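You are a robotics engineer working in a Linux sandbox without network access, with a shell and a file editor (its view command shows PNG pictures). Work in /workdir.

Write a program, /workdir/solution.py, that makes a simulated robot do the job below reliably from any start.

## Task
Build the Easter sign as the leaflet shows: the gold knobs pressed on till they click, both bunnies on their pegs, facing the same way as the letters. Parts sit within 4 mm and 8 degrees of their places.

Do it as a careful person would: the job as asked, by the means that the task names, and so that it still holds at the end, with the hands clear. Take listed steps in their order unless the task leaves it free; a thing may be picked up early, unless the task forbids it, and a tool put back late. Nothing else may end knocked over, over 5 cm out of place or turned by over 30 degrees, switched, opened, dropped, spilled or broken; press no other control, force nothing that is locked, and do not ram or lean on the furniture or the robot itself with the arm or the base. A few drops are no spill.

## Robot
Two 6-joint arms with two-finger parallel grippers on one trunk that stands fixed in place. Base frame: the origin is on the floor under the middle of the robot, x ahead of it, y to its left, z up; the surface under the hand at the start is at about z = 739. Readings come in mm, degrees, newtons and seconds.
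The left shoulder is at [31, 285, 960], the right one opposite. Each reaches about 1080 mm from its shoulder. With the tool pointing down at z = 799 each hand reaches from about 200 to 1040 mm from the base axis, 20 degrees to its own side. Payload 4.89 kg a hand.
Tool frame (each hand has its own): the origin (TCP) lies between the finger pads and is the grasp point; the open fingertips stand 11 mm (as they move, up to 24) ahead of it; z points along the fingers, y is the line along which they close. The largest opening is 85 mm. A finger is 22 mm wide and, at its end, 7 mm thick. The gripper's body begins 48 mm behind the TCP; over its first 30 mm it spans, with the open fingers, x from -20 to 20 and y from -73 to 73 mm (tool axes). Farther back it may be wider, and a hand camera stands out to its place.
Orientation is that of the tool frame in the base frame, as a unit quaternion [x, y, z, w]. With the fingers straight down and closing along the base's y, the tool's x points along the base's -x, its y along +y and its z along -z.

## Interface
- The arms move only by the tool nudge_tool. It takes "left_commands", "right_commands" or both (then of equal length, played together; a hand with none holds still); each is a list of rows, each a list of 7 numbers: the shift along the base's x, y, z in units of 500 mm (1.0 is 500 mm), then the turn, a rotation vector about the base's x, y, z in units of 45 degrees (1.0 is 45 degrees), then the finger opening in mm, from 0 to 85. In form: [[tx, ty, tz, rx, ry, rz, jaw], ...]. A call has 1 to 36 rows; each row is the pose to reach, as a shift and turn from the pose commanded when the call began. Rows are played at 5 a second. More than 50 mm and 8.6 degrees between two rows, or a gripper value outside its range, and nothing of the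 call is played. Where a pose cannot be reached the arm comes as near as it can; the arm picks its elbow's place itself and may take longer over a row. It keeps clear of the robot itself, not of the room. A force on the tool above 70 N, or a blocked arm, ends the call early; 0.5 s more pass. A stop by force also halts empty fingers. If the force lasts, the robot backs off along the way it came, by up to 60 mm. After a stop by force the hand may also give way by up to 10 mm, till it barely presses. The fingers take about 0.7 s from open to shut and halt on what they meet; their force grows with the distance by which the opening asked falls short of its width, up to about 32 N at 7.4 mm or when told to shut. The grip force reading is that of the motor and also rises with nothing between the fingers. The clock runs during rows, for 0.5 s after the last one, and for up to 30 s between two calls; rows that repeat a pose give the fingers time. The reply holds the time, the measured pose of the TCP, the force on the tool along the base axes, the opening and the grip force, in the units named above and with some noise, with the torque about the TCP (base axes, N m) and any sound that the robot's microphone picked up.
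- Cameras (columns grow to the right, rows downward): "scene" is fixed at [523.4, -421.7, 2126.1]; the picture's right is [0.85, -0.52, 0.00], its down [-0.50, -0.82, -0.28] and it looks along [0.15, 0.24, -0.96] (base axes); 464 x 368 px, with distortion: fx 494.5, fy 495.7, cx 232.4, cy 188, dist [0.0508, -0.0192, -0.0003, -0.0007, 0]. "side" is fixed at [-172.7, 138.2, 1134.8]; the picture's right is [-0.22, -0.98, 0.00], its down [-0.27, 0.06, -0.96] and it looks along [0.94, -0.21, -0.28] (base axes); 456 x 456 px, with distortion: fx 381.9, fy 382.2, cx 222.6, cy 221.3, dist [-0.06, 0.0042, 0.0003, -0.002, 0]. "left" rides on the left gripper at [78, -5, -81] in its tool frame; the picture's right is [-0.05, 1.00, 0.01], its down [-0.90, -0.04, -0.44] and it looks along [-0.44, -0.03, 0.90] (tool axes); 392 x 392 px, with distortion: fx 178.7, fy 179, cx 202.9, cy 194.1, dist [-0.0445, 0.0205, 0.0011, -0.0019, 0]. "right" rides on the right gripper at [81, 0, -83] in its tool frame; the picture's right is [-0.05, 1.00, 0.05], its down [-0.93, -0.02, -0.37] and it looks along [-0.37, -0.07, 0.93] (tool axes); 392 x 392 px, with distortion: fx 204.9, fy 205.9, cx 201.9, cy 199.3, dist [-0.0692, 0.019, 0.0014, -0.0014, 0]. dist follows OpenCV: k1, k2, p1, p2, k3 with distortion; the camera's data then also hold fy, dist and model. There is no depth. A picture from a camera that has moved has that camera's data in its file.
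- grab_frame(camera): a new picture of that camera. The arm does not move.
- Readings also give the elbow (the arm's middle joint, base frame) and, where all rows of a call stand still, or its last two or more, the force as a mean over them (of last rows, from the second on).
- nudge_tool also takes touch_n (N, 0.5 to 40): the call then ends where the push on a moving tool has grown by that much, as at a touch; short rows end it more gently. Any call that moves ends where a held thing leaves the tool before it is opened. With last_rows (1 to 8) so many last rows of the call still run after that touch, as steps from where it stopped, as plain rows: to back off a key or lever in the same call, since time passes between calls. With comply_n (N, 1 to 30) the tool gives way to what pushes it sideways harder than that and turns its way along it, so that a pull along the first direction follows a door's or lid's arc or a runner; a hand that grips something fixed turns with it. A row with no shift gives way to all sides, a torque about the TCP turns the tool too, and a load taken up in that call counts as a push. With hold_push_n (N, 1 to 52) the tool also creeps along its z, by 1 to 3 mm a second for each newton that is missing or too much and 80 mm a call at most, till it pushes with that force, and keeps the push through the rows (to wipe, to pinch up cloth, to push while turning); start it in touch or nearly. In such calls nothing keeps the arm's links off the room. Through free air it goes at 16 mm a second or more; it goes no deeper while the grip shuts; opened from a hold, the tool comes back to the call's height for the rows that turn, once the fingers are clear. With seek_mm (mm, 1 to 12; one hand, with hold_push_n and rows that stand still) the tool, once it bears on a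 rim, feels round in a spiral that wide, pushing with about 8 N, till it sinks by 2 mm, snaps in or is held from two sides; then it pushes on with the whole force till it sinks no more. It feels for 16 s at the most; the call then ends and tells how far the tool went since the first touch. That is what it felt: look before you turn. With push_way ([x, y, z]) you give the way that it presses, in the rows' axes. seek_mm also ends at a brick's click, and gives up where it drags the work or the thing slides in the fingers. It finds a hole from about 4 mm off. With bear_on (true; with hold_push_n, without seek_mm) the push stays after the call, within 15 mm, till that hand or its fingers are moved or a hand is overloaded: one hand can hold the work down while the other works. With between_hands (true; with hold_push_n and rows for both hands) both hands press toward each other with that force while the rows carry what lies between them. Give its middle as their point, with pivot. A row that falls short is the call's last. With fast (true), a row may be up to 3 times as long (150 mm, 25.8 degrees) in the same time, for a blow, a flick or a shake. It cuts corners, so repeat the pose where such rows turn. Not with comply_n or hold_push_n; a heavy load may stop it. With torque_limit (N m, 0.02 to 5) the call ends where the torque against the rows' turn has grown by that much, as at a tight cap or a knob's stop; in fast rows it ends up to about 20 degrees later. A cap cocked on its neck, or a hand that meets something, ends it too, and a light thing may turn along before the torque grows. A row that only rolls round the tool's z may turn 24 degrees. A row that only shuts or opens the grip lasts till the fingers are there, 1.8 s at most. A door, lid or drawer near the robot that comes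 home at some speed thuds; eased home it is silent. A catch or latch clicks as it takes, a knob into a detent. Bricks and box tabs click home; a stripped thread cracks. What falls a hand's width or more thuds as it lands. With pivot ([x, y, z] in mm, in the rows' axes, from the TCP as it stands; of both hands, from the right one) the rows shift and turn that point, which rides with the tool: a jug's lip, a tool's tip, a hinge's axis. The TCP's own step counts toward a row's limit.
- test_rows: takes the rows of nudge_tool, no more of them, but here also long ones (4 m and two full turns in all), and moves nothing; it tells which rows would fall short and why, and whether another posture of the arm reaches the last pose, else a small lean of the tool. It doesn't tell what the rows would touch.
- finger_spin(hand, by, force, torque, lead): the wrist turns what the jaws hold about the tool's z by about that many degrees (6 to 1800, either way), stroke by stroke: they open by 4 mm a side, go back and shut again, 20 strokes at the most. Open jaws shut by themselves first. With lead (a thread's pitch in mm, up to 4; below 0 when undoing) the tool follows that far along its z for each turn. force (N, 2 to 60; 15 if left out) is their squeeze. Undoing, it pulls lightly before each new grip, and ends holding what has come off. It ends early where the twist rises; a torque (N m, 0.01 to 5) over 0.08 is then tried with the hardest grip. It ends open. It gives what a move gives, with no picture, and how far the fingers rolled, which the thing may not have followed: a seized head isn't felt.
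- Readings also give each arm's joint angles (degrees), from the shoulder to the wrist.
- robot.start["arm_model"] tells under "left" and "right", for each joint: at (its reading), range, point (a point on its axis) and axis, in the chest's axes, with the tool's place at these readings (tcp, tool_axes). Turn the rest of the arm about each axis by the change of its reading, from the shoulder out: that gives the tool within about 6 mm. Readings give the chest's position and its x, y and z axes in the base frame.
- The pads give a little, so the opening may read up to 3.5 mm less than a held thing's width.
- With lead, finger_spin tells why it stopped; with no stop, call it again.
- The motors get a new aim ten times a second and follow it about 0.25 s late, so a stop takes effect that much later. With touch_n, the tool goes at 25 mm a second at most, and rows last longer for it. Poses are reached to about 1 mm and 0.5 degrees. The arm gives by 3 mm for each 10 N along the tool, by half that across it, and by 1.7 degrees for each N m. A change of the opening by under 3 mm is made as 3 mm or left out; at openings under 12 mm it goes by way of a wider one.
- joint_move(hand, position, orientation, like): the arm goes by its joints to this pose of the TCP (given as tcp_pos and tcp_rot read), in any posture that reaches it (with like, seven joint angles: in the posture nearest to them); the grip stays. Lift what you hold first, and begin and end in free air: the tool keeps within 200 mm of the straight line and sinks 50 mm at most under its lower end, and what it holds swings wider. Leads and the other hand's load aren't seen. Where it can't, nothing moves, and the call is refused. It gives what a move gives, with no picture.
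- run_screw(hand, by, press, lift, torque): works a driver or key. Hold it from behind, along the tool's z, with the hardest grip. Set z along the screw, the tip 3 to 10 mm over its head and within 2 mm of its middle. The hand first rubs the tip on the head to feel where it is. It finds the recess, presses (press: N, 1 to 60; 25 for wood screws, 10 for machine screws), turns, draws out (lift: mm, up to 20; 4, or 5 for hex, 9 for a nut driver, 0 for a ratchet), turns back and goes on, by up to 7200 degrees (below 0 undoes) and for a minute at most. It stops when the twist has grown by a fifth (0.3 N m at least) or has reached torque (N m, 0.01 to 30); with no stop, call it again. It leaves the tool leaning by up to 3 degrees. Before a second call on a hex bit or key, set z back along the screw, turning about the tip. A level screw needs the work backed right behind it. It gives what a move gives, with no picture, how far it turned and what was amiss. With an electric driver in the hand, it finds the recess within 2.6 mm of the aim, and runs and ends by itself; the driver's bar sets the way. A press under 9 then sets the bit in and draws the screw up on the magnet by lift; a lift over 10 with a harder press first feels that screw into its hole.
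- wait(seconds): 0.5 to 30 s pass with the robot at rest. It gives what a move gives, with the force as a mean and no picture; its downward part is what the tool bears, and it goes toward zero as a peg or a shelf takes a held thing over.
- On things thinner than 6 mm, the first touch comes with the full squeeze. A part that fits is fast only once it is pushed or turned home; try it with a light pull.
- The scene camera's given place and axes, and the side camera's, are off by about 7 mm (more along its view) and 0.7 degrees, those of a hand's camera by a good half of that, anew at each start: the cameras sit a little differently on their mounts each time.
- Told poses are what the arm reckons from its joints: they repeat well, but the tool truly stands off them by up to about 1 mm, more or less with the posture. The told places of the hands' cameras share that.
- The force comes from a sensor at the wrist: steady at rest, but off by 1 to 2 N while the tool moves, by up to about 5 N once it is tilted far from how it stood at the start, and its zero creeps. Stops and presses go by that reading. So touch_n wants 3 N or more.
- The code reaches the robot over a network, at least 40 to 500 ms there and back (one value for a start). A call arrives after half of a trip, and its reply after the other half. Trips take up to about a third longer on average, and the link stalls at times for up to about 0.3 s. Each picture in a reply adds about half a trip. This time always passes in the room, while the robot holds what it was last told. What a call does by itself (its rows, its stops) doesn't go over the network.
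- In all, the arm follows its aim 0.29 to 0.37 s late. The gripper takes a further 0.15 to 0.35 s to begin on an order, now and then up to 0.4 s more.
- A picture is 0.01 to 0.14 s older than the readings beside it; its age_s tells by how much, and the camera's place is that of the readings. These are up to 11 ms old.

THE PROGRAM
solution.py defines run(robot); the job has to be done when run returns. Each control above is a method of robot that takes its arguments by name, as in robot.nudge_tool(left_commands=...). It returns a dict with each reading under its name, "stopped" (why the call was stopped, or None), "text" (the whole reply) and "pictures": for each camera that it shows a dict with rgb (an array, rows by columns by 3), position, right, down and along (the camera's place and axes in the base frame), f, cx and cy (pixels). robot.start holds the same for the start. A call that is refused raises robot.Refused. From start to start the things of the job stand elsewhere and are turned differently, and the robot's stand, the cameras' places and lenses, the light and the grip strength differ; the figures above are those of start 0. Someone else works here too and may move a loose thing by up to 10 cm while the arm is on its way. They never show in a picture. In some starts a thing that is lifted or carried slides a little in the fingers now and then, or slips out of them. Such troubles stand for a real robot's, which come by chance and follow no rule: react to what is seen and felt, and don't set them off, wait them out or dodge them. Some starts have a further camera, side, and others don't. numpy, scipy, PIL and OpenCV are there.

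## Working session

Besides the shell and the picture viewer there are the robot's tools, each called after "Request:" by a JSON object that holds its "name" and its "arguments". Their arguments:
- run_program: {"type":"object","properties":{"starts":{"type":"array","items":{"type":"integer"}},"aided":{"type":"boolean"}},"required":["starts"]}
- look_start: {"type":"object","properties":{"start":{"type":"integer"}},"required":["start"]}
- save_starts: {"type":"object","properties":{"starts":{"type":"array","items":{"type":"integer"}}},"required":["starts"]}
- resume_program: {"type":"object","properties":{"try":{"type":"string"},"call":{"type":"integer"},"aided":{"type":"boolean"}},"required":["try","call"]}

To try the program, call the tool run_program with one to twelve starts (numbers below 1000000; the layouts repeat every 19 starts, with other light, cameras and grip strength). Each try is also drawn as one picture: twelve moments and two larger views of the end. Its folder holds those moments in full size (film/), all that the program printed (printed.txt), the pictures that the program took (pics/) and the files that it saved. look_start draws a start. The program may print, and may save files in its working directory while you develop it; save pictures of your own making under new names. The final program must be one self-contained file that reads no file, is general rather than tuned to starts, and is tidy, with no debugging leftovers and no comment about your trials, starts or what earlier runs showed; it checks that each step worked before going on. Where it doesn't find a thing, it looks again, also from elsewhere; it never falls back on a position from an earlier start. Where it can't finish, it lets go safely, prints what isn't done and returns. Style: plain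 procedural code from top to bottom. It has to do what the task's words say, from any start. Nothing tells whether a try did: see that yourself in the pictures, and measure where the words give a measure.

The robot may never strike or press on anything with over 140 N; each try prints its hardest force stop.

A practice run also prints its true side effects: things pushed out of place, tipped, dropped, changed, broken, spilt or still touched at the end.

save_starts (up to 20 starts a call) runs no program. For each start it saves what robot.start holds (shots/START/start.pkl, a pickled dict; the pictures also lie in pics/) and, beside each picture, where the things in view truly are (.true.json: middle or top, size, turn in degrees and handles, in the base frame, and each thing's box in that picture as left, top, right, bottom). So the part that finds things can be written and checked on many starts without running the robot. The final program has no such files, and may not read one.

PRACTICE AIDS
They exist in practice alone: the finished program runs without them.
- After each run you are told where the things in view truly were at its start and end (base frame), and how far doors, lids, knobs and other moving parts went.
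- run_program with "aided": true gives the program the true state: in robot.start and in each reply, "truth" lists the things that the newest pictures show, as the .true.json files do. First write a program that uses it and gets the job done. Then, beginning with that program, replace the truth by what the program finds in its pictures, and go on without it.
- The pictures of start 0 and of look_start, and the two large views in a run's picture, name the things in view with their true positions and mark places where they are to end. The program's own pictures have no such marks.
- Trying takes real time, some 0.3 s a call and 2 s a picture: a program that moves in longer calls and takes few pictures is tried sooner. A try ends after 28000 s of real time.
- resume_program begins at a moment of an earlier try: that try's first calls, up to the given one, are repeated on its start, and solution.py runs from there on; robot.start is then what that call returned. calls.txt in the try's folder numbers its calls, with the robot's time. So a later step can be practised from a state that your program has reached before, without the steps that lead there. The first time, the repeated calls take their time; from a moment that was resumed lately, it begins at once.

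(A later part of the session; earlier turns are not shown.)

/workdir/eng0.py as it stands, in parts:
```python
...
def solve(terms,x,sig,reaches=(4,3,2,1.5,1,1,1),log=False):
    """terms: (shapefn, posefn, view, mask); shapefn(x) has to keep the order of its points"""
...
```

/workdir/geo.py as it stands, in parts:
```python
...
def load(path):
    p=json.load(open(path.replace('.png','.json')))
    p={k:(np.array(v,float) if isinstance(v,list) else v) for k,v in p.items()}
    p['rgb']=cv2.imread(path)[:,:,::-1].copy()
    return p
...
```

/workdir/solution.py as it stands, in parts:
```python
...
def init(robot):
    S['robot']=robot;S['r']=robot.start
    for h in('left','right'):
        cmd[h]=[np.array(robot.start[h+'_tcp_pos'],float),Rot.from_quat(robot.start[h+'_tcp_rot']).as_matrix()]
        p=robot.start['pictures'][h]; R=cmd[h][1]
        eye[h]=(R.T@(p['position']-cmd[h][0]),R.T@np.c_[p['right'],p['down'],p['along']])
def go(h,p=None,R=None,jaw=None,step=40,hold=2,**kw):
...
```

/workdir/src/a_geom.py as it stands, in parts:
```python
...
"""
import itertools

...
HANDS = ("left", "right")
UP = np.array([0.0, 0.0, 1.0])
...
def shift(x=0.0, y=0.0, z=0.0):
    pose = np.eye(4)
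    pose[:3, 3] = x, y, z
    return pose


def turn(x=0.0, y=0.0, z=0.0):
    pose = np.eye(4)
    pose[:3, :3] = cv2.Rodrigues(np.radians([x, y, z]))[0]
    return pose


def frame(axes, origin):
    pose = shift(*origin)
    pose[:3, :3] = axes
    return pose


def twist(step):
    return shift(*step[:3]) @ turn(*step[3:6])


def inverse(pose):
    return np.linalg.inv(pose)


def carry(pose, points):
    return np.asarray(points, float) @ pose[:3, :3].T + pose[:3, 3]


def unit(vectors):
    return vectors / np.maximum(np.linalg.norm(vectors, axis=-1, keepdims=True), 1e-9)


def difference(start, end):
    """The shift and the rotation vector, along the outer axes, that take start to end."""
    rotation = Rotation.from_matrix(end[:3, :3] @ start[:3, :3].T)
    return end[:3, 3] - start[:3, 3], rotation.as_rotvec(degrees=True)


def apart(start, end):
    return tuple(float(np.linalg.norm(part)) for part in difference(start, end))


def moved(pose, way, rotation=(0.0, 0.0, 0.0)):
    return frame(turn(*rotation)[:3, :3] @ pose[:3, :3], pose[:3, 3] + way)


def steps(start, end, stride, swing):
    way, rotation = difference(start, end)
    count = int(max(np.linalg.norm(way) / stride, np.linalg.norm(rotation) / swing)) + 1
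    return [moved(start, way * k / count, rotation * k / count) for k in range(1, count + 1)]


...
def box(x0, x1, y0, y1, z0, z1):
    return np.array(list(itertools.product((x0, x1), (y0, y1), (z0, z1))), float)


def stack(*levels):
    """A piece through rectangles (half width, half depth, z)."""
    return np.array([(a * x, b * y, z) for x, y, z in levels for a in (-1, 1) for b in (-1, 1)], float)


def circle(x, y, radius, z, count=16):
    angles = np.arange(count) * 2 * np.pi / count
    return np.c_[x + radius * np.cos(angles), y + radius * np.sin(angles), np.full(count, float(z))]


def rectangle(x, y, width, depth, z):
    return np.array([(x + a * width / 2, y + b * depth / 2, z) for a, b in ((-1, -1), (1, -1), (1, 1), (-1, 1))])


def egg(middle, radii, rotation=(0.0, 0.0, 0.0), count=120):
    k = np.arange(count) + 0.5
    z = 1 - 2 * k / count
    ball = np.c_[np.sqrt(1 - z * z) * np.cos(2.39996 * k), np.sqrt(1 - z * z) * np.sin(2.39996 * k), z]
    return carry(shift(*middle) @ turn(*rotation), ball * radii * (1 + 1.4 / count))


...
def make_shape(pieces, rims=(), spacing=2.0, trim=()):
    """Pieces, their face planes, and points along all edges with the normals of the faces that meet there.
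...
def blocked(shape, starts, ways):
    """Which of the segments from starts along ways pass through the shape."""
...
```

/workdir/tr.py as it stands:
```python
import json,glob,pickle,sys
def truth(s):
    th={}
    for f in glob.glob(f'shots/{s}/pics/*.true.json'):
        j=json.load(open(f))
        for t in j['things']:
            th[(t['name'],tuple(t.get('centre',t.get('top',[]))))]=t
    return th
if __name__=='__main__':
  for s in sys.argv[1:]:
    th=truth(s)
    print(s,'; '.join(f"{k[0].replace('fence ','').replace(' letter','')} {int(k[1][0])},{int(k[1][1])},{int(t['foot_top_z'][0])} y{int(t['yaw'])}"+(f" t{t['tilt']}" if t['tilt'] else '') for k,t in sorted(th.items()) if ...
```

View /workdir/v/a.png

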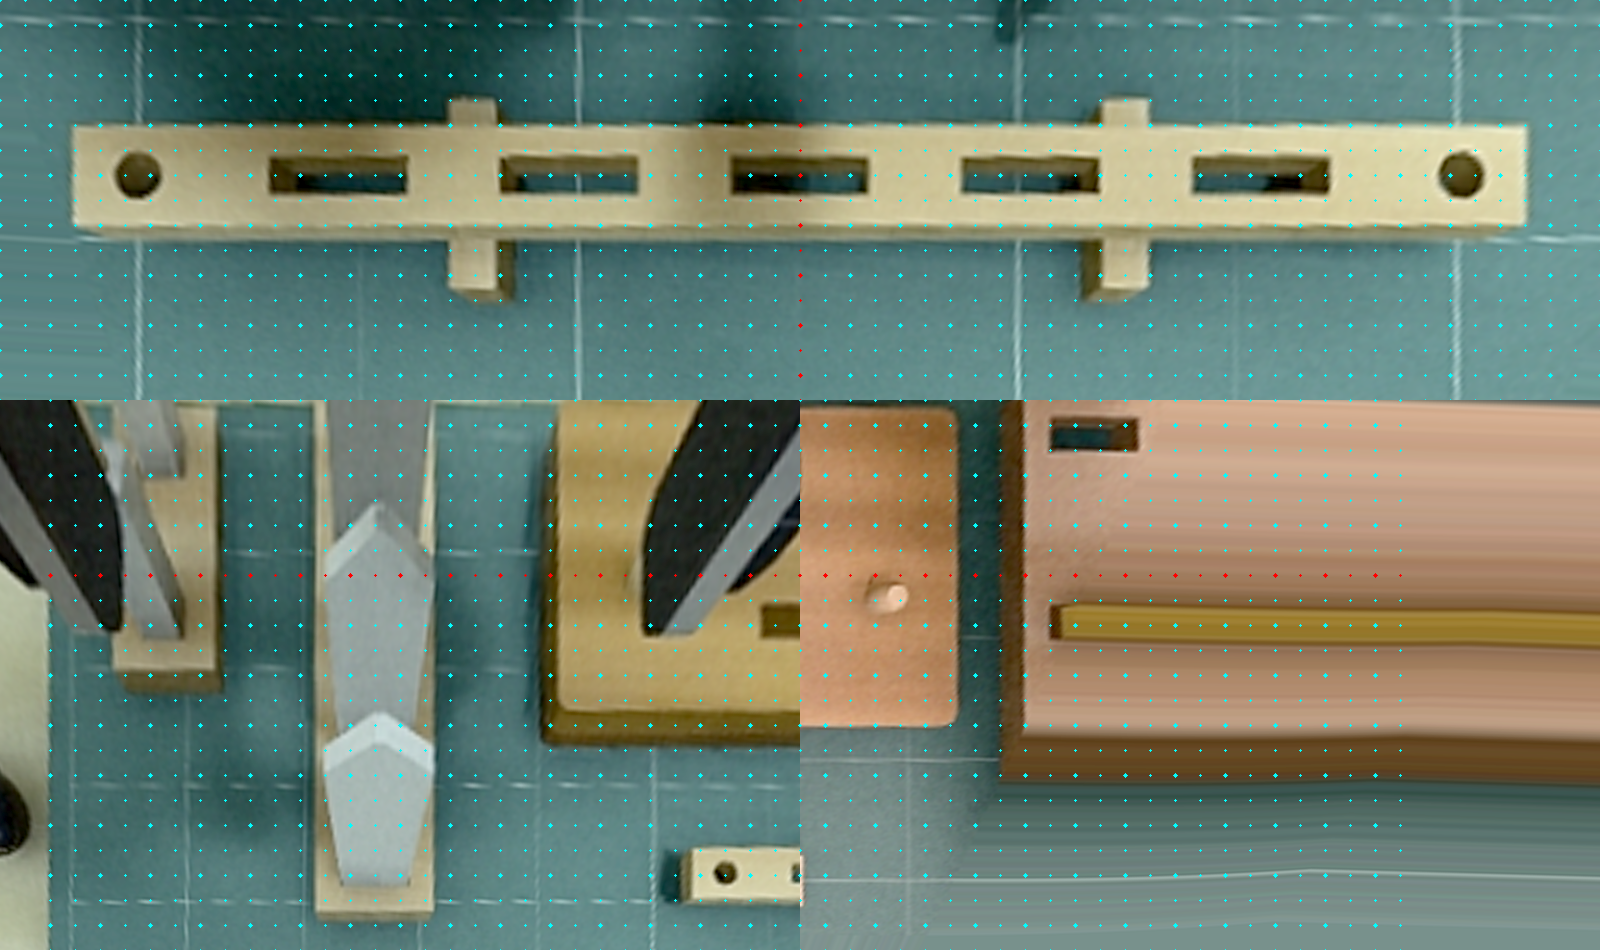

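View /workdir/v/b.png

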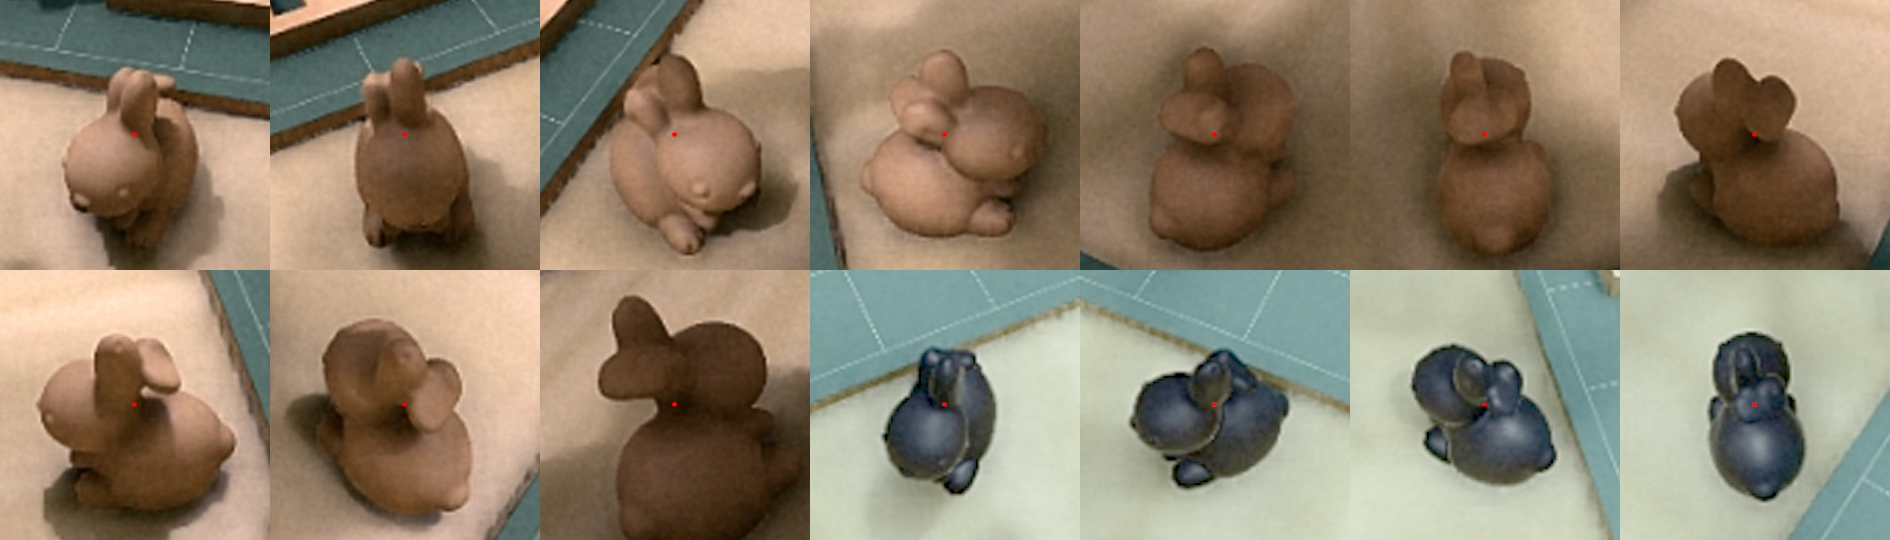

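```bash
cd /workdir
cat > src/b_parts.py <<'E'


# ---------------------------------------------------------------- the kit, at its nominal size

FENCE_Y, LETTER_Y = 36.0, -26.0
POST_X = (-132.0, 132.0)
PICKET_X = (-92.0, -46.0, 0.0, 46.0, 92.0)
LETTER_X = (-105.0, -63.0, -21.0, 21.0, 63.0, 105.0)
MAT_Z, TABLE_Z = -26.0, -34.0
BASE_RIMS = ([rectangle(x, FENCE_Y, 17.05, 17.05, 0) for x in POST_X]
             + [rectangle(x, FENCE_Y, 27.3, 7.2, 0) for x in PICKET_X]
             + [rectangle(x, LETTER_Y, 35.4, 13.35, 0) for x in LETTER_X])
BASE_PLATE = box(-200, 200, -60, 60, -23, 0)


# ---------------------------------------------------------------- the robot's own build

def tip_reach(jaw):
    """How far the fingertips stand ahead of the TCP."""
    return float(np.sqrt(57.5 ** 2 - (jaw / 2 - 5.7) ** 2) - 33.0)


def gripper_pieces(jaw):
    """Both pads, then the linkages, the body and the camera, in the tool frame."""
    half, tip = jaw / 2, tip_reach(jaw)
    knuckle = np.array([half + 7.5, tip - 44.5])
    heel = knuckle + (18, -6.5)
    swing = 0.699 - np.arcsin((knuckle[0] - 13.2) / 57.5)
    crank = np.array([30.6 + 31.8 * np.cos(swing - 0.129), -83.5 + 31.8 * np.sin(swing - 0.129)])

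    def link(width, *ends):
        return np.vstack([np.roll(circle(y, z, 6.5, x, 8), 1, axis=1) for y, z in ends for x in (-width, width)])

    finger = [box(-11, 11, half, half + 7.5, tip - 37.5, tip),
              box(-7.5, 7.5, half + 7, half + 14.5, knuckle[1], tip - 8),
              link(13.5, knuckle, heel), link(19.5, knuckle, (13.2, -77.5)),
              link(13.5, heel, crank), link(13.5, crank, (30.6, -83.5))]
    body = np.vstack([circle(0, 0, 40, -150), circle(0, 0, 40, -92), box(-18, 18, -36, 36, -80, -63)])
    return ([piece * (1, side, 1) for piece in finger for side in (1, -1)]
            + [body, box(-58, -30, -17, 17, -122, -80), box(62, 106, -20, 20, -116, -72),
               np.vstack([box(70, 85, -8, 8, -115, -100), box(30, 45, -8, 8, -160, -145)])])
E
cat > src/c_vision.py <<'E'


# ---------------------------------------------------------------- pictures and edge fitting

OPPONENT = np.array([[0.35, 0.35, 0.35], [1, -1, 0], [0.55, 0.55, -1.1]], np.float32)


def make_view(picture):
    view = dict(picture)
    axes = np.c_[picture["right"], picture["down"], picture["along"]]
    view["told"] = frame(Rotation.from_matrix(axes).as_matrix(), picture["position"])
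    view["smooth"] = cv2.GaussianBlur(np.asarray(picture["rgb"], np.float32), (0, 0), 0.6)
    view["image"] = view["smooth"] @ OPPONENT.T
    view["hidden"] = np.zeros(view["image"].shape[:2], np.uint8)
    return view


def project(view, points):
    """Pixels of points given in the camera's frame."""
    k1, k2, p1, p2, k3 = view.get("dist", np.zeros(5))
    z = np.maximum(points[..., 2], 1.0)
    x, y = points[..., 0] / z, points[..., 1] / z
    r = np.minimum(x * x + y * y, 2.5)
    gain = 1 + r * (k1 + r * (k2 + r * k3)) + 2 * np.clip(p1 * y + p2 * x, -0.01, 0.01)
    return np.stack([view["f"] * (x * gain + p2 * r) + view["cx"],
                     view.get("fy", view["f"]) * (y * gain + p1 * r) + view["cy"]], -1)


def read(image, pixels, method=cv2.INTER_LINEAR, outside=0):
    return cv2.remap(image, pixels.astype(np.float32), None, method, borderValue=outside)


def silhouette(view, pieces, pose, size=None, corner=(0, 0), zoom=1.0):
    mask = np.zeros(size or view["hidden"].shape, np.uint8)
    for piece in pieces:
        points = carry(pose, piece)
        if points[:, 2].max() > 10:
            pixels = np.clip((project(view, points) - corner) * zoom, -30000, 30000)
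            cv2.fillConvexPoly(mask, cv2.convexHull(np.round(pixels * 8).astype(np.int32)), 1, shift=3)
    return mask


def grow(mask, by):
    disc = cv2.getStructuringElement(cv2.MORPH_ELLIPSE, (2 * abs(by) + 1,) * 2)
    return (cv2.dilate if by > 0 else cv2.erode)(mask, disc)


def seen_edges(shape, pose, view):
    """Indices of the shape's edge points that show in the view; pose takes the shape to the camera."""
    sight = inverse(pose)[:3, 3] - shape["points"]
    left, right = ((unit(sight) * shape[side]).sum(1) for side in ("left", "right"))
    sharp = ((shape["left"] * shape["right"]).sum(1) < 0.6) | (shape["owner"] < 0)
    index = np.flatnonzero((left * right < 0) | (sharp & (np.minimum(left, right) > 0.25)))
    points = carry(pose, shape["points"][index])
    pixels = project(view, points)
    limit = np.array(view["hidden"].shape[::-1]) - 7
    inside = (points[:, 2] > 20) & (pixels.min(1) > 6) & (pixels < limit).all(1)
    index, pixels = index[inside], np.round(pixels[inside]).astype(int)
    index = index[view["hidden"][pixels[:, 1], pixels[:, 0]] == 0]
    return index[~blocked(shape, shape["points"][index], sight[index])] if len(index) else index


def match_edges(shape, pose, view, reach):
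    """For each edge point in view, the likeliest edge of the picture within about reach pixels."""
    index = seen_edges(shape, pose, view)
    if len(index) < 3:
        return None
    points = shape["points"][index]
    pixels = project(view, carry(pose, points))
    along = project(view, carry(pose, points + shape["along"][index] * shape["length"][index, None])) - pixels
    span = np.minimum(np.linalg.norm(along, axis=1), 4) / 3
    along = unit(along)
    normal = np.c_[-along[:, 1], along[:, 0]]
    offsets = np.arange(-np.ceil(2 * reach + 2), np.ceil(2 * reach + 2) + 0.1, 0.5)
    line = pixels[:, None] + offsets[:, None] * normal[:, None]
    before, middle, after = (read(view["image"], line + k * along[:, None], cv2.INTER_CUBIC) for k in (-1, 0, 1))
    profile = (before + middle + after) / 3
    slope = np.linalg.norm(profile[:, 2:] - profile[:, :-2], axis=2)
    askew = np.linalg.norm(after - before, axis=2)[:, 2:-2] / 2
    peak, offsets = slope[:, 1:-1], offsets[2:-2]
    clarity = peak ** 2 / (peak ** 2 + 16 + 2 * askew ** 2) * (peak >= slope[:, :-2]) * (peak > slope[:, 2:])
    best = (clarity * np.sqrt(peak) * np.exp(-0.5 * (offsets / reach) ** 2)).argmax(1)
    row = np.arange(len(best))
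    a, b, c = (slope[row, best + k] for k in range(3))
    offset = offsets[best] + 0.25 * np.clip((c - a) / np.maximum(2 * b - a - c, 1e-6), -1, 1)
    return {"view": view, "points": points, "normal": normal, "span": span, "weight": span * clarity[row, best],
            "offset": offset, "goal": (pixels * normal).sum(1) + offset}


def adjust(terms, values, prior, spread, reach, rounds=2):
    """Robust least squares; each term is matched edges and the pose that the values give their shape."""
    values, spread = np.array(values, float), np.array(spread, float)
    free = np.flatnonzero(spread)
    for _ in range(rounds):
        stiffness = np.diag(spread[free] ** -2.0)
        pull = stiffness @ (prior - values)[free]
        trials = [values] + list(values + 1e-3 * np.eye(len(values))[free])
        for edges, pose_of in terms:
            if edges:
                pixels = project(edges["view"], np.array([carry(pose_of(x), edges["points"]) for x in trials]))
                miss = edges["goal"] - (pixels * edges["normal"]).sum(2)
                slope = (miss[0] - miss[1:]) * 1e3
                weighted = slope * 4 * edges["weight"] / (1 + (miss[0] / (0.6 * reach)) ** 2)
                stiffness += weighted @ slope.T
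                pull += weighted @ miss[0]
        values[free] += np.linalg.solve(stiffness, pull)
    return values


def fit(shape, pose, views, spread, reaches=(3, 2, 1.5, 1, 1), about=None):
    """Moves a shape onto the views' edges. spread tells how far it may shift and turn in the frame about."""
    about = shift(*carry(pose, shape["middle"])) if about is None else about
    rest = inverse(about) @ pose
    values = np.zeros(6)
    for reach in reaches:
        terms = []
        for view in views:
            def pose_of(x, camera=inverse(view["camera"]) @ about):
                return camera @ twist(x) @ rest
            terms.append((match_edges(shape, pose_of(values), view, reach), pose_of))
        values = adjust(terms, values, np.zeros(6), spread, reach)
    return about @ twist(values) @ rest


def edge_score(shape, pose, views, slack=0.8):
    """The share of the shape's visible edges that the views bear out."""
    borne, length = 0.0, 3.0
    for view in views:
        edges = match_edges(shape, inverse(view["camera"]) @ pose, view, slack)
        if edges:
            borne += edges["weight"] @ np.exp(-0.5 * (edges["offset"] / slack) ** 2)
            length += edges["span"].sum()
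    return borne / length


def spot_base(view, guess, extent, grain, yaws, scales):
    """Matches the base's outline and slots against a plan of the view. Gives a score, the pose and the size."""
    line = np.arange(-extent, extent + 0.1, grain)
    plan = np.dstack([*np.meshgrid(line, line), np.zeros((len(line),) * 2)])
    rgb = read(view["smooth"], project(view, carry(inverse(view["told"]) @ guess, plan)))
    warmth = (rgb[..., 0] - rgb[..., 1]) / (rgb[..., 0] + rgb[..., 1] + 30)
    lit = grow(grow(rgb[..., 0], int(11 / grain)), -int(11 / grain))
    hollow = (lit - rgb[..., 0]) / (lit + 30)
    half = int(240 / grain)
    best = (-np.inf, guess, 1.0)
    for yaw, scale in itertools.product(yaws, scales):
        def draw(outlines):
            canvas = np.zeros((2 * half + 1,) * 2, np.uint8)
            corners = [carry(turn(z=yaw), outline)[:, :2] * scale / grain + half for outline in outlines]
            cv2.fillPoly(canvas, [np.round(c * 8).astype(np.int32) for c in corners], 1, shift=3)
            return canvas.astype(np.float32) / canvas.sum(dtype=np.float32)
        plate = draw([rectangle(0, 0, 396, 116, 0)])
        border = draw([rectangle(0, 0, 404, 124, 0), rectangle(0, -8, 434, 166, 0)])
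        outline = cv2.matchTemplate(warmth, plate - border, cv2.TM_CCORR)
        slots = cv2.matchTemplate(hollow, draw(BASE_RIMS) - plate, cv2.TM_CCORR)
        _, score, _, at = cv2.minMaxLoc(np.maximum(outline, 0) * np.maximum(slots + 0.05, 0))
        if score > best[0]:
            best = (score, guess @ shift(*((np.array(at) + half) * grain - extent)) @ turn(z=yaw), scale)
    return best
E
cat > t5.py <<'E'
for f in('a_geom','b_parts','c_vision'): exec(open(f'/workdir/src/{f}.py').read())
import pickle,time
from tr import truth
np.set_printoptions(precision=1,suppress=True)
for s in range(39):
    d=pickle.load(open(f'shots/{s}/start.pkl','rb'));th=truth(s);t=time.time()
    pk=[t for t in th.values() if 'picket' in t['name']]
    c=np.median([t['centre'] for t in pk],0);yaw=np.median([t['yaw'] for t in pk])
    sc,P,k=spot_base(make_view(d['pictures']['scene']),shift(720,0,772)@turn(z=-90),640,4,np.arange(-75,76,2.5),(.96,))
    print(s,round(sc,3),carry(inverse(P),c)[:2],round(np.degrees(np.arctan2(P[1,0],P[0,0]))-yaw,1),round(time.time()-t,1),end=' | ')
E
python3 t5.py
```

```text
0 0.051 [-274.  -34.] 1.0 0.1 | 1 0.05 [-252.8  -36.1] 0.5 0.1 | 2 0.053 [-256.4  -27.8] -1.0 0.1 | 3 0.053 [-260.6  -31.7] 0.5 0.1 | 4 0.047 [-250.9  -39.1] -1.5 0.1 | 5 0.051 [-267.   -27.7] 1.5 0.1 | 6 0.053 [-263.4  -31.9] -0.5 0.1 | 7 0.062 [-264.1  -35.1] 0.0 0.1 | 8 0.049 [-262.7  -27.5] 0.5 0.1 | 9 0.048 [-250.8  -28.9] 0.0 0.1 | 10 0.052 [-257.4  -28.6] -1.0 0.1 | 11 0.039 [-266.1  -34.9] -1.0 0.1 | 12 0.047 [-231.4  -28.2] -1.0 0.1 | 13 0.05 [-265.   -32.9] -0.5 0.1 | 14 0.056 [-276.  -45.] -1.0 0.1 | 15 0.058 [-244.9  -45.8] -1.0 0.1 | 16 0.043 [-266.3  -23.4] 0.5 0.1 | 17 0.052 [-249.   -28.9] 0.5 0.1 | 18 0.042 [-271.   -44.4] -1.5 0.1 | 19 0.062 [-243.8  -30.9] -1.5 0.1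 | 20 0.031 [-246.7  -45.7] 0.5 0.1 | 21 0.055 [-268.7  -30.7] -1.0 0.1 | 22 0.058 [-236.1  -20.7] 0.5 0.1 | 23 0.045 [-259.3  -46.7] -1.5 0.1 | 24 0.045 [-283.2  -24.4] 1.5 0.1 | 25 0.047 [-250.2  -53.8] -0.5 0.1 | 26 0.033 [-244.1  -36.9] 0.0 0.1 | 27 0.061 [-273.  -41.] 0.5 0.1 | 28 0.068 [-244.3  -38.2] 0.0 0.1 | 29 0.039 [-267.9  -35.6] -1.0 0.1 | 30 0.048 [-249.8  -32.4] -1.0 0.1 | 31 0.042 [-268.   -30.7] 1.5 0.1 | 32 0.032 [-266.   -24.9] -0.5 0.1 | 33 0.051 [-288.  -25.] -1.0 0.1 | 34 0.057 [-243.2  -31.5] 1.5 0.1 | 35 0.046 [-278.1  -45.9] -2.0 0.1 | 36 0.041 [-257.   -29.2] 0.5 0.1 | 37 0.051 [-257.   -20.2] 1.0 0.1 | 38 0.063 [-237.9  -44.1] -1.5 0.1 | 
```

```bash
cd /workdir; mkdir -p dev; cat > src/d_motion.py <<'E'


# ---------------------------------------------------------------- reach and clearance

def pointing(yaw=0.0, tilt=0.0):
    """Fingers down with the camera toward the reader, tilted away from the camera, then turned."""
    return turn(z=yaw) @ turn(x=tilt) @ frame([[0, -1, 0], [-1, 0, 0], [0, 0, -1]], (0, 0, 0))


def shoulder(job, hand):
    return carry(job.mount[hand], (60, 420 if hand == "left" else -420, 960))


def bearing(job, hand, point):
    """The yaw at which the hand looks away from its shoulder."""
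    way = point - shoulder(job, hand)
    return np.degrees(np.arctan2(-way[0], way[1])) + (10 if hand == "left" else -10)


def posture(job, hand, pose):
    """Balls (x, y, z, radius) that cover the arm for a pose of the tool, or None if it is out of reach."""
    side = 1 if hand == "left" else -1
    root, ahead = shoulder(job, hand), pose[:3, 2]
    wrist = pose[:3, 3] - 242 * ahead - root
    if np.hypot(*wrist[:2]) < 250:
        return None
    heading = np.arctan2(wrist[1], wrist[0]) + side * np.arcsin(134 / np.hypot(*wrist[:2]))
    out, across = turn(z=np.degrees(heading))[:3, :2].T
    link = unit(np.cross(ahead, across))
    bend = wrist - 100 * link
    span = np.hypot(bend @ out, bend[2])
    if not 190 < span < 808 or abs(ahead @ across) > 0.9 or pose[:3, 0] @ link > 0.985:
        return None
    pitch = np.arctan2(bend @ out, bend[2]) - np.arccos((425 ** 2 + span ** 2 - 392 ** 2) / (850 * span))
    elbow, end = 425 * (np.sin(pitch) * out + np.cos(pitch) * UP), bend + side * 127 * across
    balls = [(elbow, 72), ((elbow + end) / 2, 52), (elbow * 0.25 + end * 0.75, 52), (end, 66), (bend, 64),
             ((bend + end) / 2, 52), (wrist, 64), (wrist + 50 * ahead, 50), (wrist + 90 * ahead, 50)]
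    return np.array([[*(root + middle), radius] for middle, radius in balls])


def skin(pieces, spacing, padding=0.0):
    """Small balls along the edges and over the faces of pieces."""
    balls = []
    for piece in pieces:
        for a, b, c in piece[ConvexHull(piece).simplices]:
            count = int(np.linalg.norm([a - b, b - c, c - a], axis=1).max() / spacing) + 1
            balls += [a + ((b - a) * i + (c - a) * k) / count for i in range(count + 1) for k in range(count + 1 - i)]
    balls = np.array(balls)
    balls = np.vstack([balls[np.unique(np.round(balls / spacing), axis=0, return_index=True)[1]], *pieces])
    return np.c_[balls, np.full(len(balls), padding)]


@functools.lru_cache(maxsize=None)
def gripper_skin(jaw):
    pieces = gripper_pieces(jaw)
    return np.vstack([skin(pieces[:4], 4), skin(pieces[4:12], 7), skin(pieces[12:], 14, 5)])


def obstacle(corners):
    return np.unique(ConvexHull(corners).equations.round(4), axis=0), corners.min(0), corners.max(0)


def obstacles(job, but=()):
    """The room's fixtures and all parts whose place is known."""
    return job.fixtures + [obstacle(carry(part.pose, piece)) for part in job.parts
                           if part.pose is not None and part.name not in but for piece in part.bulk]


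def clearance(balls, pose, around, enough=30.0):
    points, radii = carry(pose, balls[:, :3]), balls[:, 3]
    low, high = points.min(0) - radii.max(), points.max(0) + radii.max()
    for planes, least, most in around:
        if (least - high).max() < enough and (low - most).max() < enough:
            enough = min(enough, ((planes[:, :3] @ points.T + planes[:, 3:]).max(0) - radii).min())
    return enough


def leeway(job, hand, poses, balls, around, least=0.0):
    """The smallest gap that the hand's balls keep over some poses; below zero also if the arm can't get there."""
    for pose in poses:
        arm = posture(job, hand, pose)
        if arm is None or clearance(arm, np.eye(4), around, 1.0) < 0:
            return -99.0
    gap = 30.0
    for pose in poses:
        gap = clearance(balls, pose, around, gap)
        if gap < least:
            break
    return gap


def route(job, hand, start, goal, balls):
    """Corners of a free way: straight, or up, across and down, if need be round the wrist's end stop."""
    around = obstacles(job)
    for rise in (None, 0, 30, 60, 100, 150, 220):
        corners = [start, goal]
        if rise is not None:
            height = max(start[2, 3], goal[2, 3]) + rise
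            corners = [moved(pose, UP * (height - pose[2, 3])) for pose in corners]
        middle = (corners[0][:3, 3] + corners[1][:3, 3]) / 2
        facing = pointing(bearing(job, hand, middle))
        nearer = middle + 120 * facing[:3, 0] - (0.2 * middle[0], 0, 0)
        for via in ([], [shift(*middle) @ facing], [shift(*nearer) @ facing]):
            path = [corners[0], *via, corners[1]]
            across = [pose for a, b in zip(path, path[1:]) for pose in [a] + steps(a, b, 15, 8)]
            upright = steps(start, path[0], 12, 8) + steps(goal, path[-1], 12, 8)
            if leeway(job, hand, across, balls, around, 10) >= 10 and leeway(job, hand, upright, balls, around) > 0:
                return path + [goal]
    return None


# ---------------------------------------------------------------- moving and looking

def told_tool(job, hand):
    return frame(Rotation.from_quat(job.reply[hand + "_tcp_rot"]).as_matrix(), job.reply[hand + "_tcp_pos"])


def tool(job, hand):
    return job.mount[hand] @ told_tool(job, hand)


def opening(job, hand):
    return float(job.reply[hand + "_finger_gap"])


def force(job, hand):
    return job.mount[hand][:3, :3] @ job.reply.get(hand + "_mean force", job.reply[hand + "_wrist_force"])


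def drive(job, hand, corners, jaw=None, stride=35.0, swing=8.0, rest=2, start=None, **stops):
    """Takes the tool through some poses. True if nothing ended that early."""
    job.jaw[hand] = float(job.jaw[hand] if jaw is None else np.clip(jaw, 0, 85))
    start = tool(job, hand) if start is None else start
    poses = []
    for a, b in zip([start] + corners, corners):
        if max(apart(a, b)) > 0.01:
            leg = steps(a, b, stride, swing)
            poses += leg[:-1] + steps(([a] + leg)[-2], b, stride / 2, swing / 2)
    poses = (poses or [start]) + (poses or [start])[-1:] * rest
    while poses:
        rows = []
        while poses and len(rows) < 36 and apart(start, poses[0])[1] < 165:
            way, rotation = np.array(difference(start, poses[0])) @ job.mount[hand][:3, :3]
            rows.append([*(way / 500).tolist(), *(rotation / 45).tolist(), job.jaw[hand]])
            last = poses.pop(0)
        job.reply = job.robot.nudge_tool(**{hand + "_commands": rows}, **stops)
        if job.reply["stopped"] or "out of reach" in job.reply["text"]:
            return False
        start = last
    return True


def hand_balls(job, hand):
    """The gripper and what it holds."""
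    balls = gripper_skin(2 * round(opening(job, hand) / 2))
    return np.vstack([balls] + [skin([carry(part.held, piece) for piece in part.bulk], 5)
                                for part in job.parts if part.hand == hand])


def travel(job, hand, goal):
    """Goes to a pose through free air, with the other arm out of the way."""
    if job.busy not in (None, hand):
        park(job, job.busy)
    job.busy = hand
    path = route(job, hand, tool(job, hand), goal, hand_balls(job, hand))
    if path is None:
        raise RuntimeError("no free way for the %s hand" % hand)
    if not drive(job, hand, path) or max(apart(tool(job, hand), goal)) > 5:
        raise RuntimeError("the %s hand was held up: %s" % (hand, job.reply["stopped"] or "it fell short"))


def park(job, hand):
    side = 1 if hand == "left" else -1
    job.busy = hand
    for y in (340, 280, 220):
        pose = job.mount[hand] @ shift(350, side * y, 1130) @ turn(y=180)
        if leeway(job, hand, [pose], gripper_skin(84), job.fixtures) > 0:
            travel(job, hand, pose)
            break
    job.busy = None


def aim_view(job, view):
    """Sets a hand view's place from the calibration and masks the gripper in it."""
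    eye = job.eye[view["hand"]]
    view["tool"] = job.mount[view["hand"]] @ view["told"] @ inverse(job.told_eye[view["hand"]])
    view["camera"] = view["tool"] @ eye
    view["hidden"] = grow(silhouette(view, gripper_pieces(view["jaw"])[:13], inverse(eye)), 3)
    return view


def photograph(job, hand):
    """A picture from a hand that has come to rest."""
    for _ in range(3):
        view = make_view(job.robot.grab_frame(camera=hand)["pictures"][hand])
        view.update(hand=hand, jaw=opening(job, hand), told_eye=inverse(told_tool(job, hand)) @ view["told"])
        if apart(view["told_eye"], job.told_eye[hand])[0] < 0.6:
            break
        drive(job, hand, [])
    return aim_view(job, view)


# ---------------------------------------------------------------- calibration on the base

def find_sign(job):
    """Sets the sign's frame roughly, from the fixed cameras, else from the hands'."""
    guess = shift(720, 0, 772) @ turn(z=-90)
    for again in (False, True):
        for name in [name for name in ("scene", "left", "right", "side") if name in job.robot.start["pictures"]]:
            reply = job.robot.grab_frame(camera=name) if again else job.robot.start
            score, pose, _ = spot_base(make_view(reply["pictures"][name]), guess, 640, 4, np.arange(-85, 86, 2.5), [0.96])
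            if score > 0.018:
                job.mount = {hand: inverse(pose) for hand in HANDS}
                return
        for hand in HANDS:
            park(job, hand)
    raise RuntimeError("the base is not in sight")


def calibrate(job, hand):
    """Looks at the base from several sides to learn its place and size and how the camera sits on the hand."""
    side = -1 if hand == "left" else 1
    base = make_shape([BASE_PLATE], BASE_RIMS, spacing=3.5)
    views, first = [], []
    for x, yaw, tilt, back in ((20, 0, 0, 190), (30, -75, 0, 150), (100, -20, -18, 140), (0, 10, 22, 160),
                               (30, 75, 0, 150)):
        for ease in (0, 1, 2, 3):
            pose = shift(side * (x + 40 * ease), -25 - 20 * ease) @ pointing(yaw, tilt + 4 * ease) @ shift(-25, 0, -back)
            if leeway(job, hand, [pose], gripper_skin(84), job.fixtures, 20) >= 20:
                travel(job, hand, pose)
                view = photograph(job, hand)
                score, spot, scale = spot_base(view, inverse(job.mount[hand]), 300, 2, np.arange(-4, 4.1),
                                               np.arange(0.86, 1.1, 0.015))
                if score > 0.018:
                    view["hidden"] = grow(view["hidden"], 10)
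                    spot = job.mount[hand] @ spot @ np.diag([scale] * 3 + [1])
                    spot = fit(base, spot, [view], [9, 9, 9, 1, 1, 2])
                    views.append(view)
                    first.append(match_edges(base, inverse(view["camera"]) @ spot, view, 1))
                break
    if len(views) < 3:
        raise RuntimeError("the %s camera doesn't show the base well enough" % hand)

    def base_in(view):
        return lambda x: inverse(view["camera"] @ twist(x[6:])) @ twist(x) @ np.diag([x[12] / 100] * 3 + [1])

    values = prior = np.r_[np.zeros(12), 100 * job.scale]
    spread = [40, 40, 40, 0.05, 0.05, 5, 4, 4, 4, 0.4, 0.4, 0.4, 5]
    for reach in (100, 20, 3):
        values = adjust([(edges, base_in(view)) for edges, view in zip(first, views)], values, prior, spread, reach)
    for reach in (1.5, 1, 1):
        terms = [(match_edges(base, base_in(view)(values), view, reach), base_in(view)) for view in views]
        values = adjust(terms, values, prior, spread, reach)
    job.mount[hand] = inverse(twist(values)) @ job.mount[hand]
    job.eye[hand] = job.eye[hand] @ twist(values[6:])
    job.scale = values[12] / 100
    return [aim_view(job, view) for view in views]
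E
sed -i 's/^import itertools/import functools\nimport itertools\nfrom types import SimpleNamespace/' src/a_geom.py
cat > dev/harness.py <<'E'


# ---- dev harness
import pickle, time, traceback
np.set_printoptions(precision=2, suppress=True, linewidth=220)
LOG, VIEWS = [], []
class Tap:
    def __init__(s, robot):
        s.r = robot; s.start = robot.start; s.Refused = robot.Refused; s.truth = robot.start.get('truth')
        LOG.append(('start', {}, robot.start))
    def __getattr__(s, name):
        def call(**kw):
            r = getattr(s.r, name)(**kw)
            LOG.append((name, kw, r))
            s.truth = r.get('truth') or s.truth
            extra = [l for l in r['text'].split('\n') if not l.startswith(('left_', 'right_', 'chest', 'time_s', 'taken', 'left joints', 'right joints', 'stops so far', 'hardest'))]
            if extra: print('   #%d' % (len(LOG) - 1), ' | '.join(extra).replace("; the commanded pose now lies on the row's line, as far along as the tool got",'').replace('the force on the tool changed by as much as was asked','touch')[:260])
            return r
        return call
def P6(T):
    return np.r_[T[:3, 3], Rotation.from_matrix(T[:3, :3]).as_euler('xyz', degrees=True)].round(2)
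def slim(view):
    return {k: v for k, v in view.items() if k in ('rgb','position','right','down','along','f','fy','cx','cy','dist','hand','jaw','tool','camera','tag','truth','told_eye')}
E
cat > dev/ex2.py <<'E'
def newjob(robot):
    job = SimpleNamespace(robot=robot, reply=robot.start, scale=0.96, parts=[], fixtures=[], busy=None,
                          jaw=dict.fromkeys(HANDS, 85.0), mount=dict.fromkeys(HANDS, np.eye(4)))
    job.told_eye = {h: inverse(told_tool(job, h)) @ make_view(robot.start["pictures"][h])["told"] for h in HANDS}
    job.eye = dict(job.told_eye)
    find_sign(job)
    job.fixtures=[obstacle(box(600,900,-1500,900,-800,1500)),obstacle(box(-900,900,-260,900,-100,-31)),obstacle(np.vstack([box(-260,230,100,340,-40,-31),box(-260,230,250,280,220,230)]))]
    park(job,'right')
    for h in HANDS:
        for v in calibrate(job,h): v['tag']='cal';v['truth']=robot.truth;VIEWS.append(slim(v))
        print(h,P6(inverse(job.mount[h])),P6(inverse(job.told_eye[h])@job.eye[h]),job.scale)
    return job
def snap(job,h,tag):
    v=photograph(job,h);v['tag']=tag;v['truth']=job.robot.truth;s=slim(v);s['tools']={k:tool(job,k) for k in HANDS};s['jaws']={k:opening(job,k) for k in HANDS};VIEWS.append(s);return v
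def dump(job):
    pickle.dump(dict(views=VIEWS,mount=job.mount,eye=job.eye,told_eye=job.told_eye,scale=job.scale),open('views.pkl','wb'))
def truepart(job,t):
    h='left' if t['centre'][1]>inverse(job.mount['left'])[1,3] else 'right'
    T=job.mount[h]@shift(*t['centre'])@turn(z=t['yaw']);a,b,c=np.array(t['size'])/2
    if t['tilt']>45: a,b,c=35,35,(t['foot_top_z'][1]-t['foot_top_z'][0])/2
    return SimpleNamespace(name=t['name'],pose=T,bulk=[box(-a,a,-b,b,-c,c)],hand=None,size=np.array(t['size']),h=h)
E
cat > dev/ex3.py <<'E'
def say(job,h,tag,goal=None):
    print(tag,job.reply['time_s'],P6(tool(job,h)),'' if goal is None else np.r_[difference(goal,tool(job,h))].round(2),'gap',opening(job,h),job.reply[h+'_gripper_force'],'F',force(job,h))
def run(robot):
    robot=Tap(robot);job=newjob(robot)
    try:
        job.parts=[truepart(job,t) for t in robot.start['truth']]
        by=lambda n:[p for p in job.parts if n in p.name]
        h='left'
        G=shift(-160,30,45)@pointing();travel(job,h,moved(G,UP*90));drive(job,h,[],jaw=12,rest=0);say(job,h,'shut');travel(job,h,G);say(job,h,'at',G)
        for k in range(3): drive(job,h,[G],rest=1);say(job,h,'corr',G)
        for k in range(3): G=moved(G,[.3,0,0]);drive(job,h,[G],rest=1);say(job,h,'step',G)
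        for st,n in((2,4),(4,4),(10,4),(4,3),(1,3),(4,8)):
            drive(job,h,[moved(G,-UP*30)],stride=st,rest=0,touch_n=n);say(job,h,f'touch {st} {n}');drive(job,h,[]);say(job,h,'   still');drive(job,h,[G])
        drive(job,h,[moved(G,UP*90)]);drive(job,h,[],jaw=85,rest=0)
        for x,y in((-176,40),(-176,-40)):
            travel(job,h,shift(x,-9,45)@pointing(y,15));snap(job,h,'peg')
        for P,y in(((-290,0,170),0),((-290,-20,170),-60),((0,60,190),0)):
            travel(job,h,shift(*P)@pointing(y,20 if P[0]==0 else 0));snap(job,h,'over')
        h='right'
        for P,y in(((290,0,140),0),((290,0,140),50),((330,0,220),-50)):
            travel(job,h,shift(*P)@pointing(y));snap(job,h,'over')
        K=carry(job.mount[h],(569.8,-162,760));ball=make_shape([egg((0,0,0),(10.5,)*3)]);vs=[]
        for y in(-40,40):
            travel(job,h,shift(*K)@pointing(y)@shift(0,0,-85));vs.append(snap(job,h,'knob'))
        T=fit(ball,shift(*K),vs,[9,9,9,0,0,0],(8,6,4,3,2,1,1));print('knob',K,P6(T))
        job.parts.append(SimpleNamespace(name='knob',pose=T,bulk=[box(-11,11,-11,11,-9,11)],hand=None,size=np.array([21,21,20]),h='right'))
        for name,k,depth,yaw,jaw in(('knob',0,15,0,34),('beige',0,48,None,55),('orange',0,16,None,24),('green',0,16,None,24),('pink',0,16,None,20),('yellow',0,20,None,24),('post',1,35,0,30),('picket',4,25,90,20)):
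            p=by(name)[k];h=p.h;o='left' if h=='right' else 'right';w=p.size[1]
            a=np.degrees(np.arctan2(p.pose[1,0],p.pose[0,0]))
            if yaw is None: yaw=(a+90+90)%180-90
            elif name=='post': yaw=(a+45)%90-45
            G=shift(*(p.pose[:3,3]+UP*(p.size[2]/2-depth+tip_reach(w))))@pointing(yaw)
            travel(job,h,moved(G,UP*70));drive(job,h,[],jaw=jaw,rest=0);drive(job,h,[G],stride=15);say(job,h,name+' open',G);snap(job,h,name+' pre')
            drive(job,h,[],jaw=0,rest=0);say(job,h,name+' shut',G)
            drive(job,h,[moved(G,UP*90)],stride=15);say(job,h,name+' up');snap(job,h,name+' held')
            keep=p.pose;p.held=inverse(G)@p.pose;p.hand=h;p.pose=None
            sd=1 if h=='right' else -1
            H=shift(sd*40,-200,260)@pointing(0);travel(job,h,H)
            C=carry(H@p.held,(0,0,-p.size[2]*.3));job.busy=None
            for tilt,ys in((35,(0,60)),(75,(60,0,-90))):
                job.busy=None;travel(job,o,shift(*C)@pointing(-sd*65,tilt)@shift(-75,0,-55 if tilt<50 else -45))
                for y in ys:
                    drive(job,h,[shift(*H[:3,3])@pointing(y*sd)]);snap(job,o,name+' shown');VIEWS[-1]['pose']=tool(job,h)@p.held
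            drive(job,o,[tool(job,o)@shift(0,0,-60)]);park(job,o)
            travel(job,h,moved(G,UP*70));drive(job,h,[moved(G,UP*18)]);drive(job,h,[moved(G,-UP*2)],stride=3,rest=0,touch_n=4);say(job,h,name+' down',G)
            drive(job,h,[],jaw=jaw,rest=0);drive(job,h,[moved(G,UP*70)],stride=15);drive(job,h,[],jaw=85,rest=0);p.pose=keep;p.hand=None
    except Exception: traceback.print_exc(); print(traceback.format_exc())
    dump(job)
E
cat src/[a-d]_*.py dev/harness.py dev/ex2.py dev/ex3.py > solution.py; python3 -c "
exec(open('solution.py').read())
t=time.time();print(len(gripper_skin(20)),time.time()-t)
# clearance between the two grippers when showing
for tilt in (35,75):
  for y in (0,60,-90):
   for dz in (25,45,90):
    A=shift(0,0,dz)@pointing(y);B=pointing(-65,tilt)@shift(-75,0,-55 if tilt<50 else -45)
    print(tilt,y,dz,round(clearance(gripper_skin(84),B,[obstacle(carry(A,p)) for p in gripper_pieces(20)])),end=' | ')
  print(carry(B,(80,0,-82)))
"
```

```text
1856 0.0594944953918457
35 0 25 -38 | 35 0 45 -36 | 35 0 90 -39 | 35 60 25 -38 | 35 60 45 -36 | 35 60 90 -39 | 35 -90 25 -38 | 35 -90 45 -36 | 35 -90 90 -38 | [-74.93 -34.94 109.36]
75 0 25 -1 | 75 0 45 1 | 75 0 90 15 | 75 60 25 -3 | 75 60 45 -1 | 75 60 90 16 | 75 -90 25 -23 | 75 -90 45 -10 | 75 -90 90 -4 | [-112.35  -52.39   28.04]
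```

```bash
cd /workdir; python3 - <<'E'
s=open('dev/ex3.py').read()
a=s.index("            H=shift(sd*40"); b=s.index("            travel(job,h,moved(G,UP*70));drive(job,h,[moved(G,UP*18)])")
s=s[:a]+"""            for ht,ys in((0,(-40,20,65,110)),(55,(20,-70))):
                Hs=[shift(sd*40,-170,270)@pointing(sd*70,ht)@turn(z=-sd*(y-(70 if ht==0 else 20))) for y in ys]
                job.busy=None;travel(job,h,Hs[0]);C=carry(Hs[0]@p.held,(0,0,-p.size[2]*.2))
                fx=job.fixtures;job.fixtures=fx+[obstacle(carry(H,q)) for H in Hs for q in gripper_pieces(w)+[carry(p.held,p.bulk[0])]]+[obstacle(egg(b[:3],[b[3]]*3,count=20)) for b in posture(job,h,Hs[0])]
                cands=[shift(*C)@pointing(-sd*70,80)@turn(z=r)@shift(-80,0,-20) for r in range(-160,161,20)]
                best=max(cands,key=lambda T:leeway(job,o,[T,T@shift(0,0,-130)],gripper_skin(84),obstacles(job)))
                job.busy=None;travel(job,o,best@shift(0,0,-130));travel(job,o,best);job.fixtures=fx
                for H in Hs:
                    drive(job,h,[H]);snap(job,o,name+' shown');VIEWS[-1]['pose']=tool(job,h)@p.held
                drive(job,o,[best@shift(0,0,-130)])
            park(job,o)
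"""+s[b:]
open('dev/ex3.py','w').write(s)
E
cat src/[a-d]_*.py dev/harness.py dev/ex2.py dev/ex3.py > solution.py
```

```text
(no output)
```

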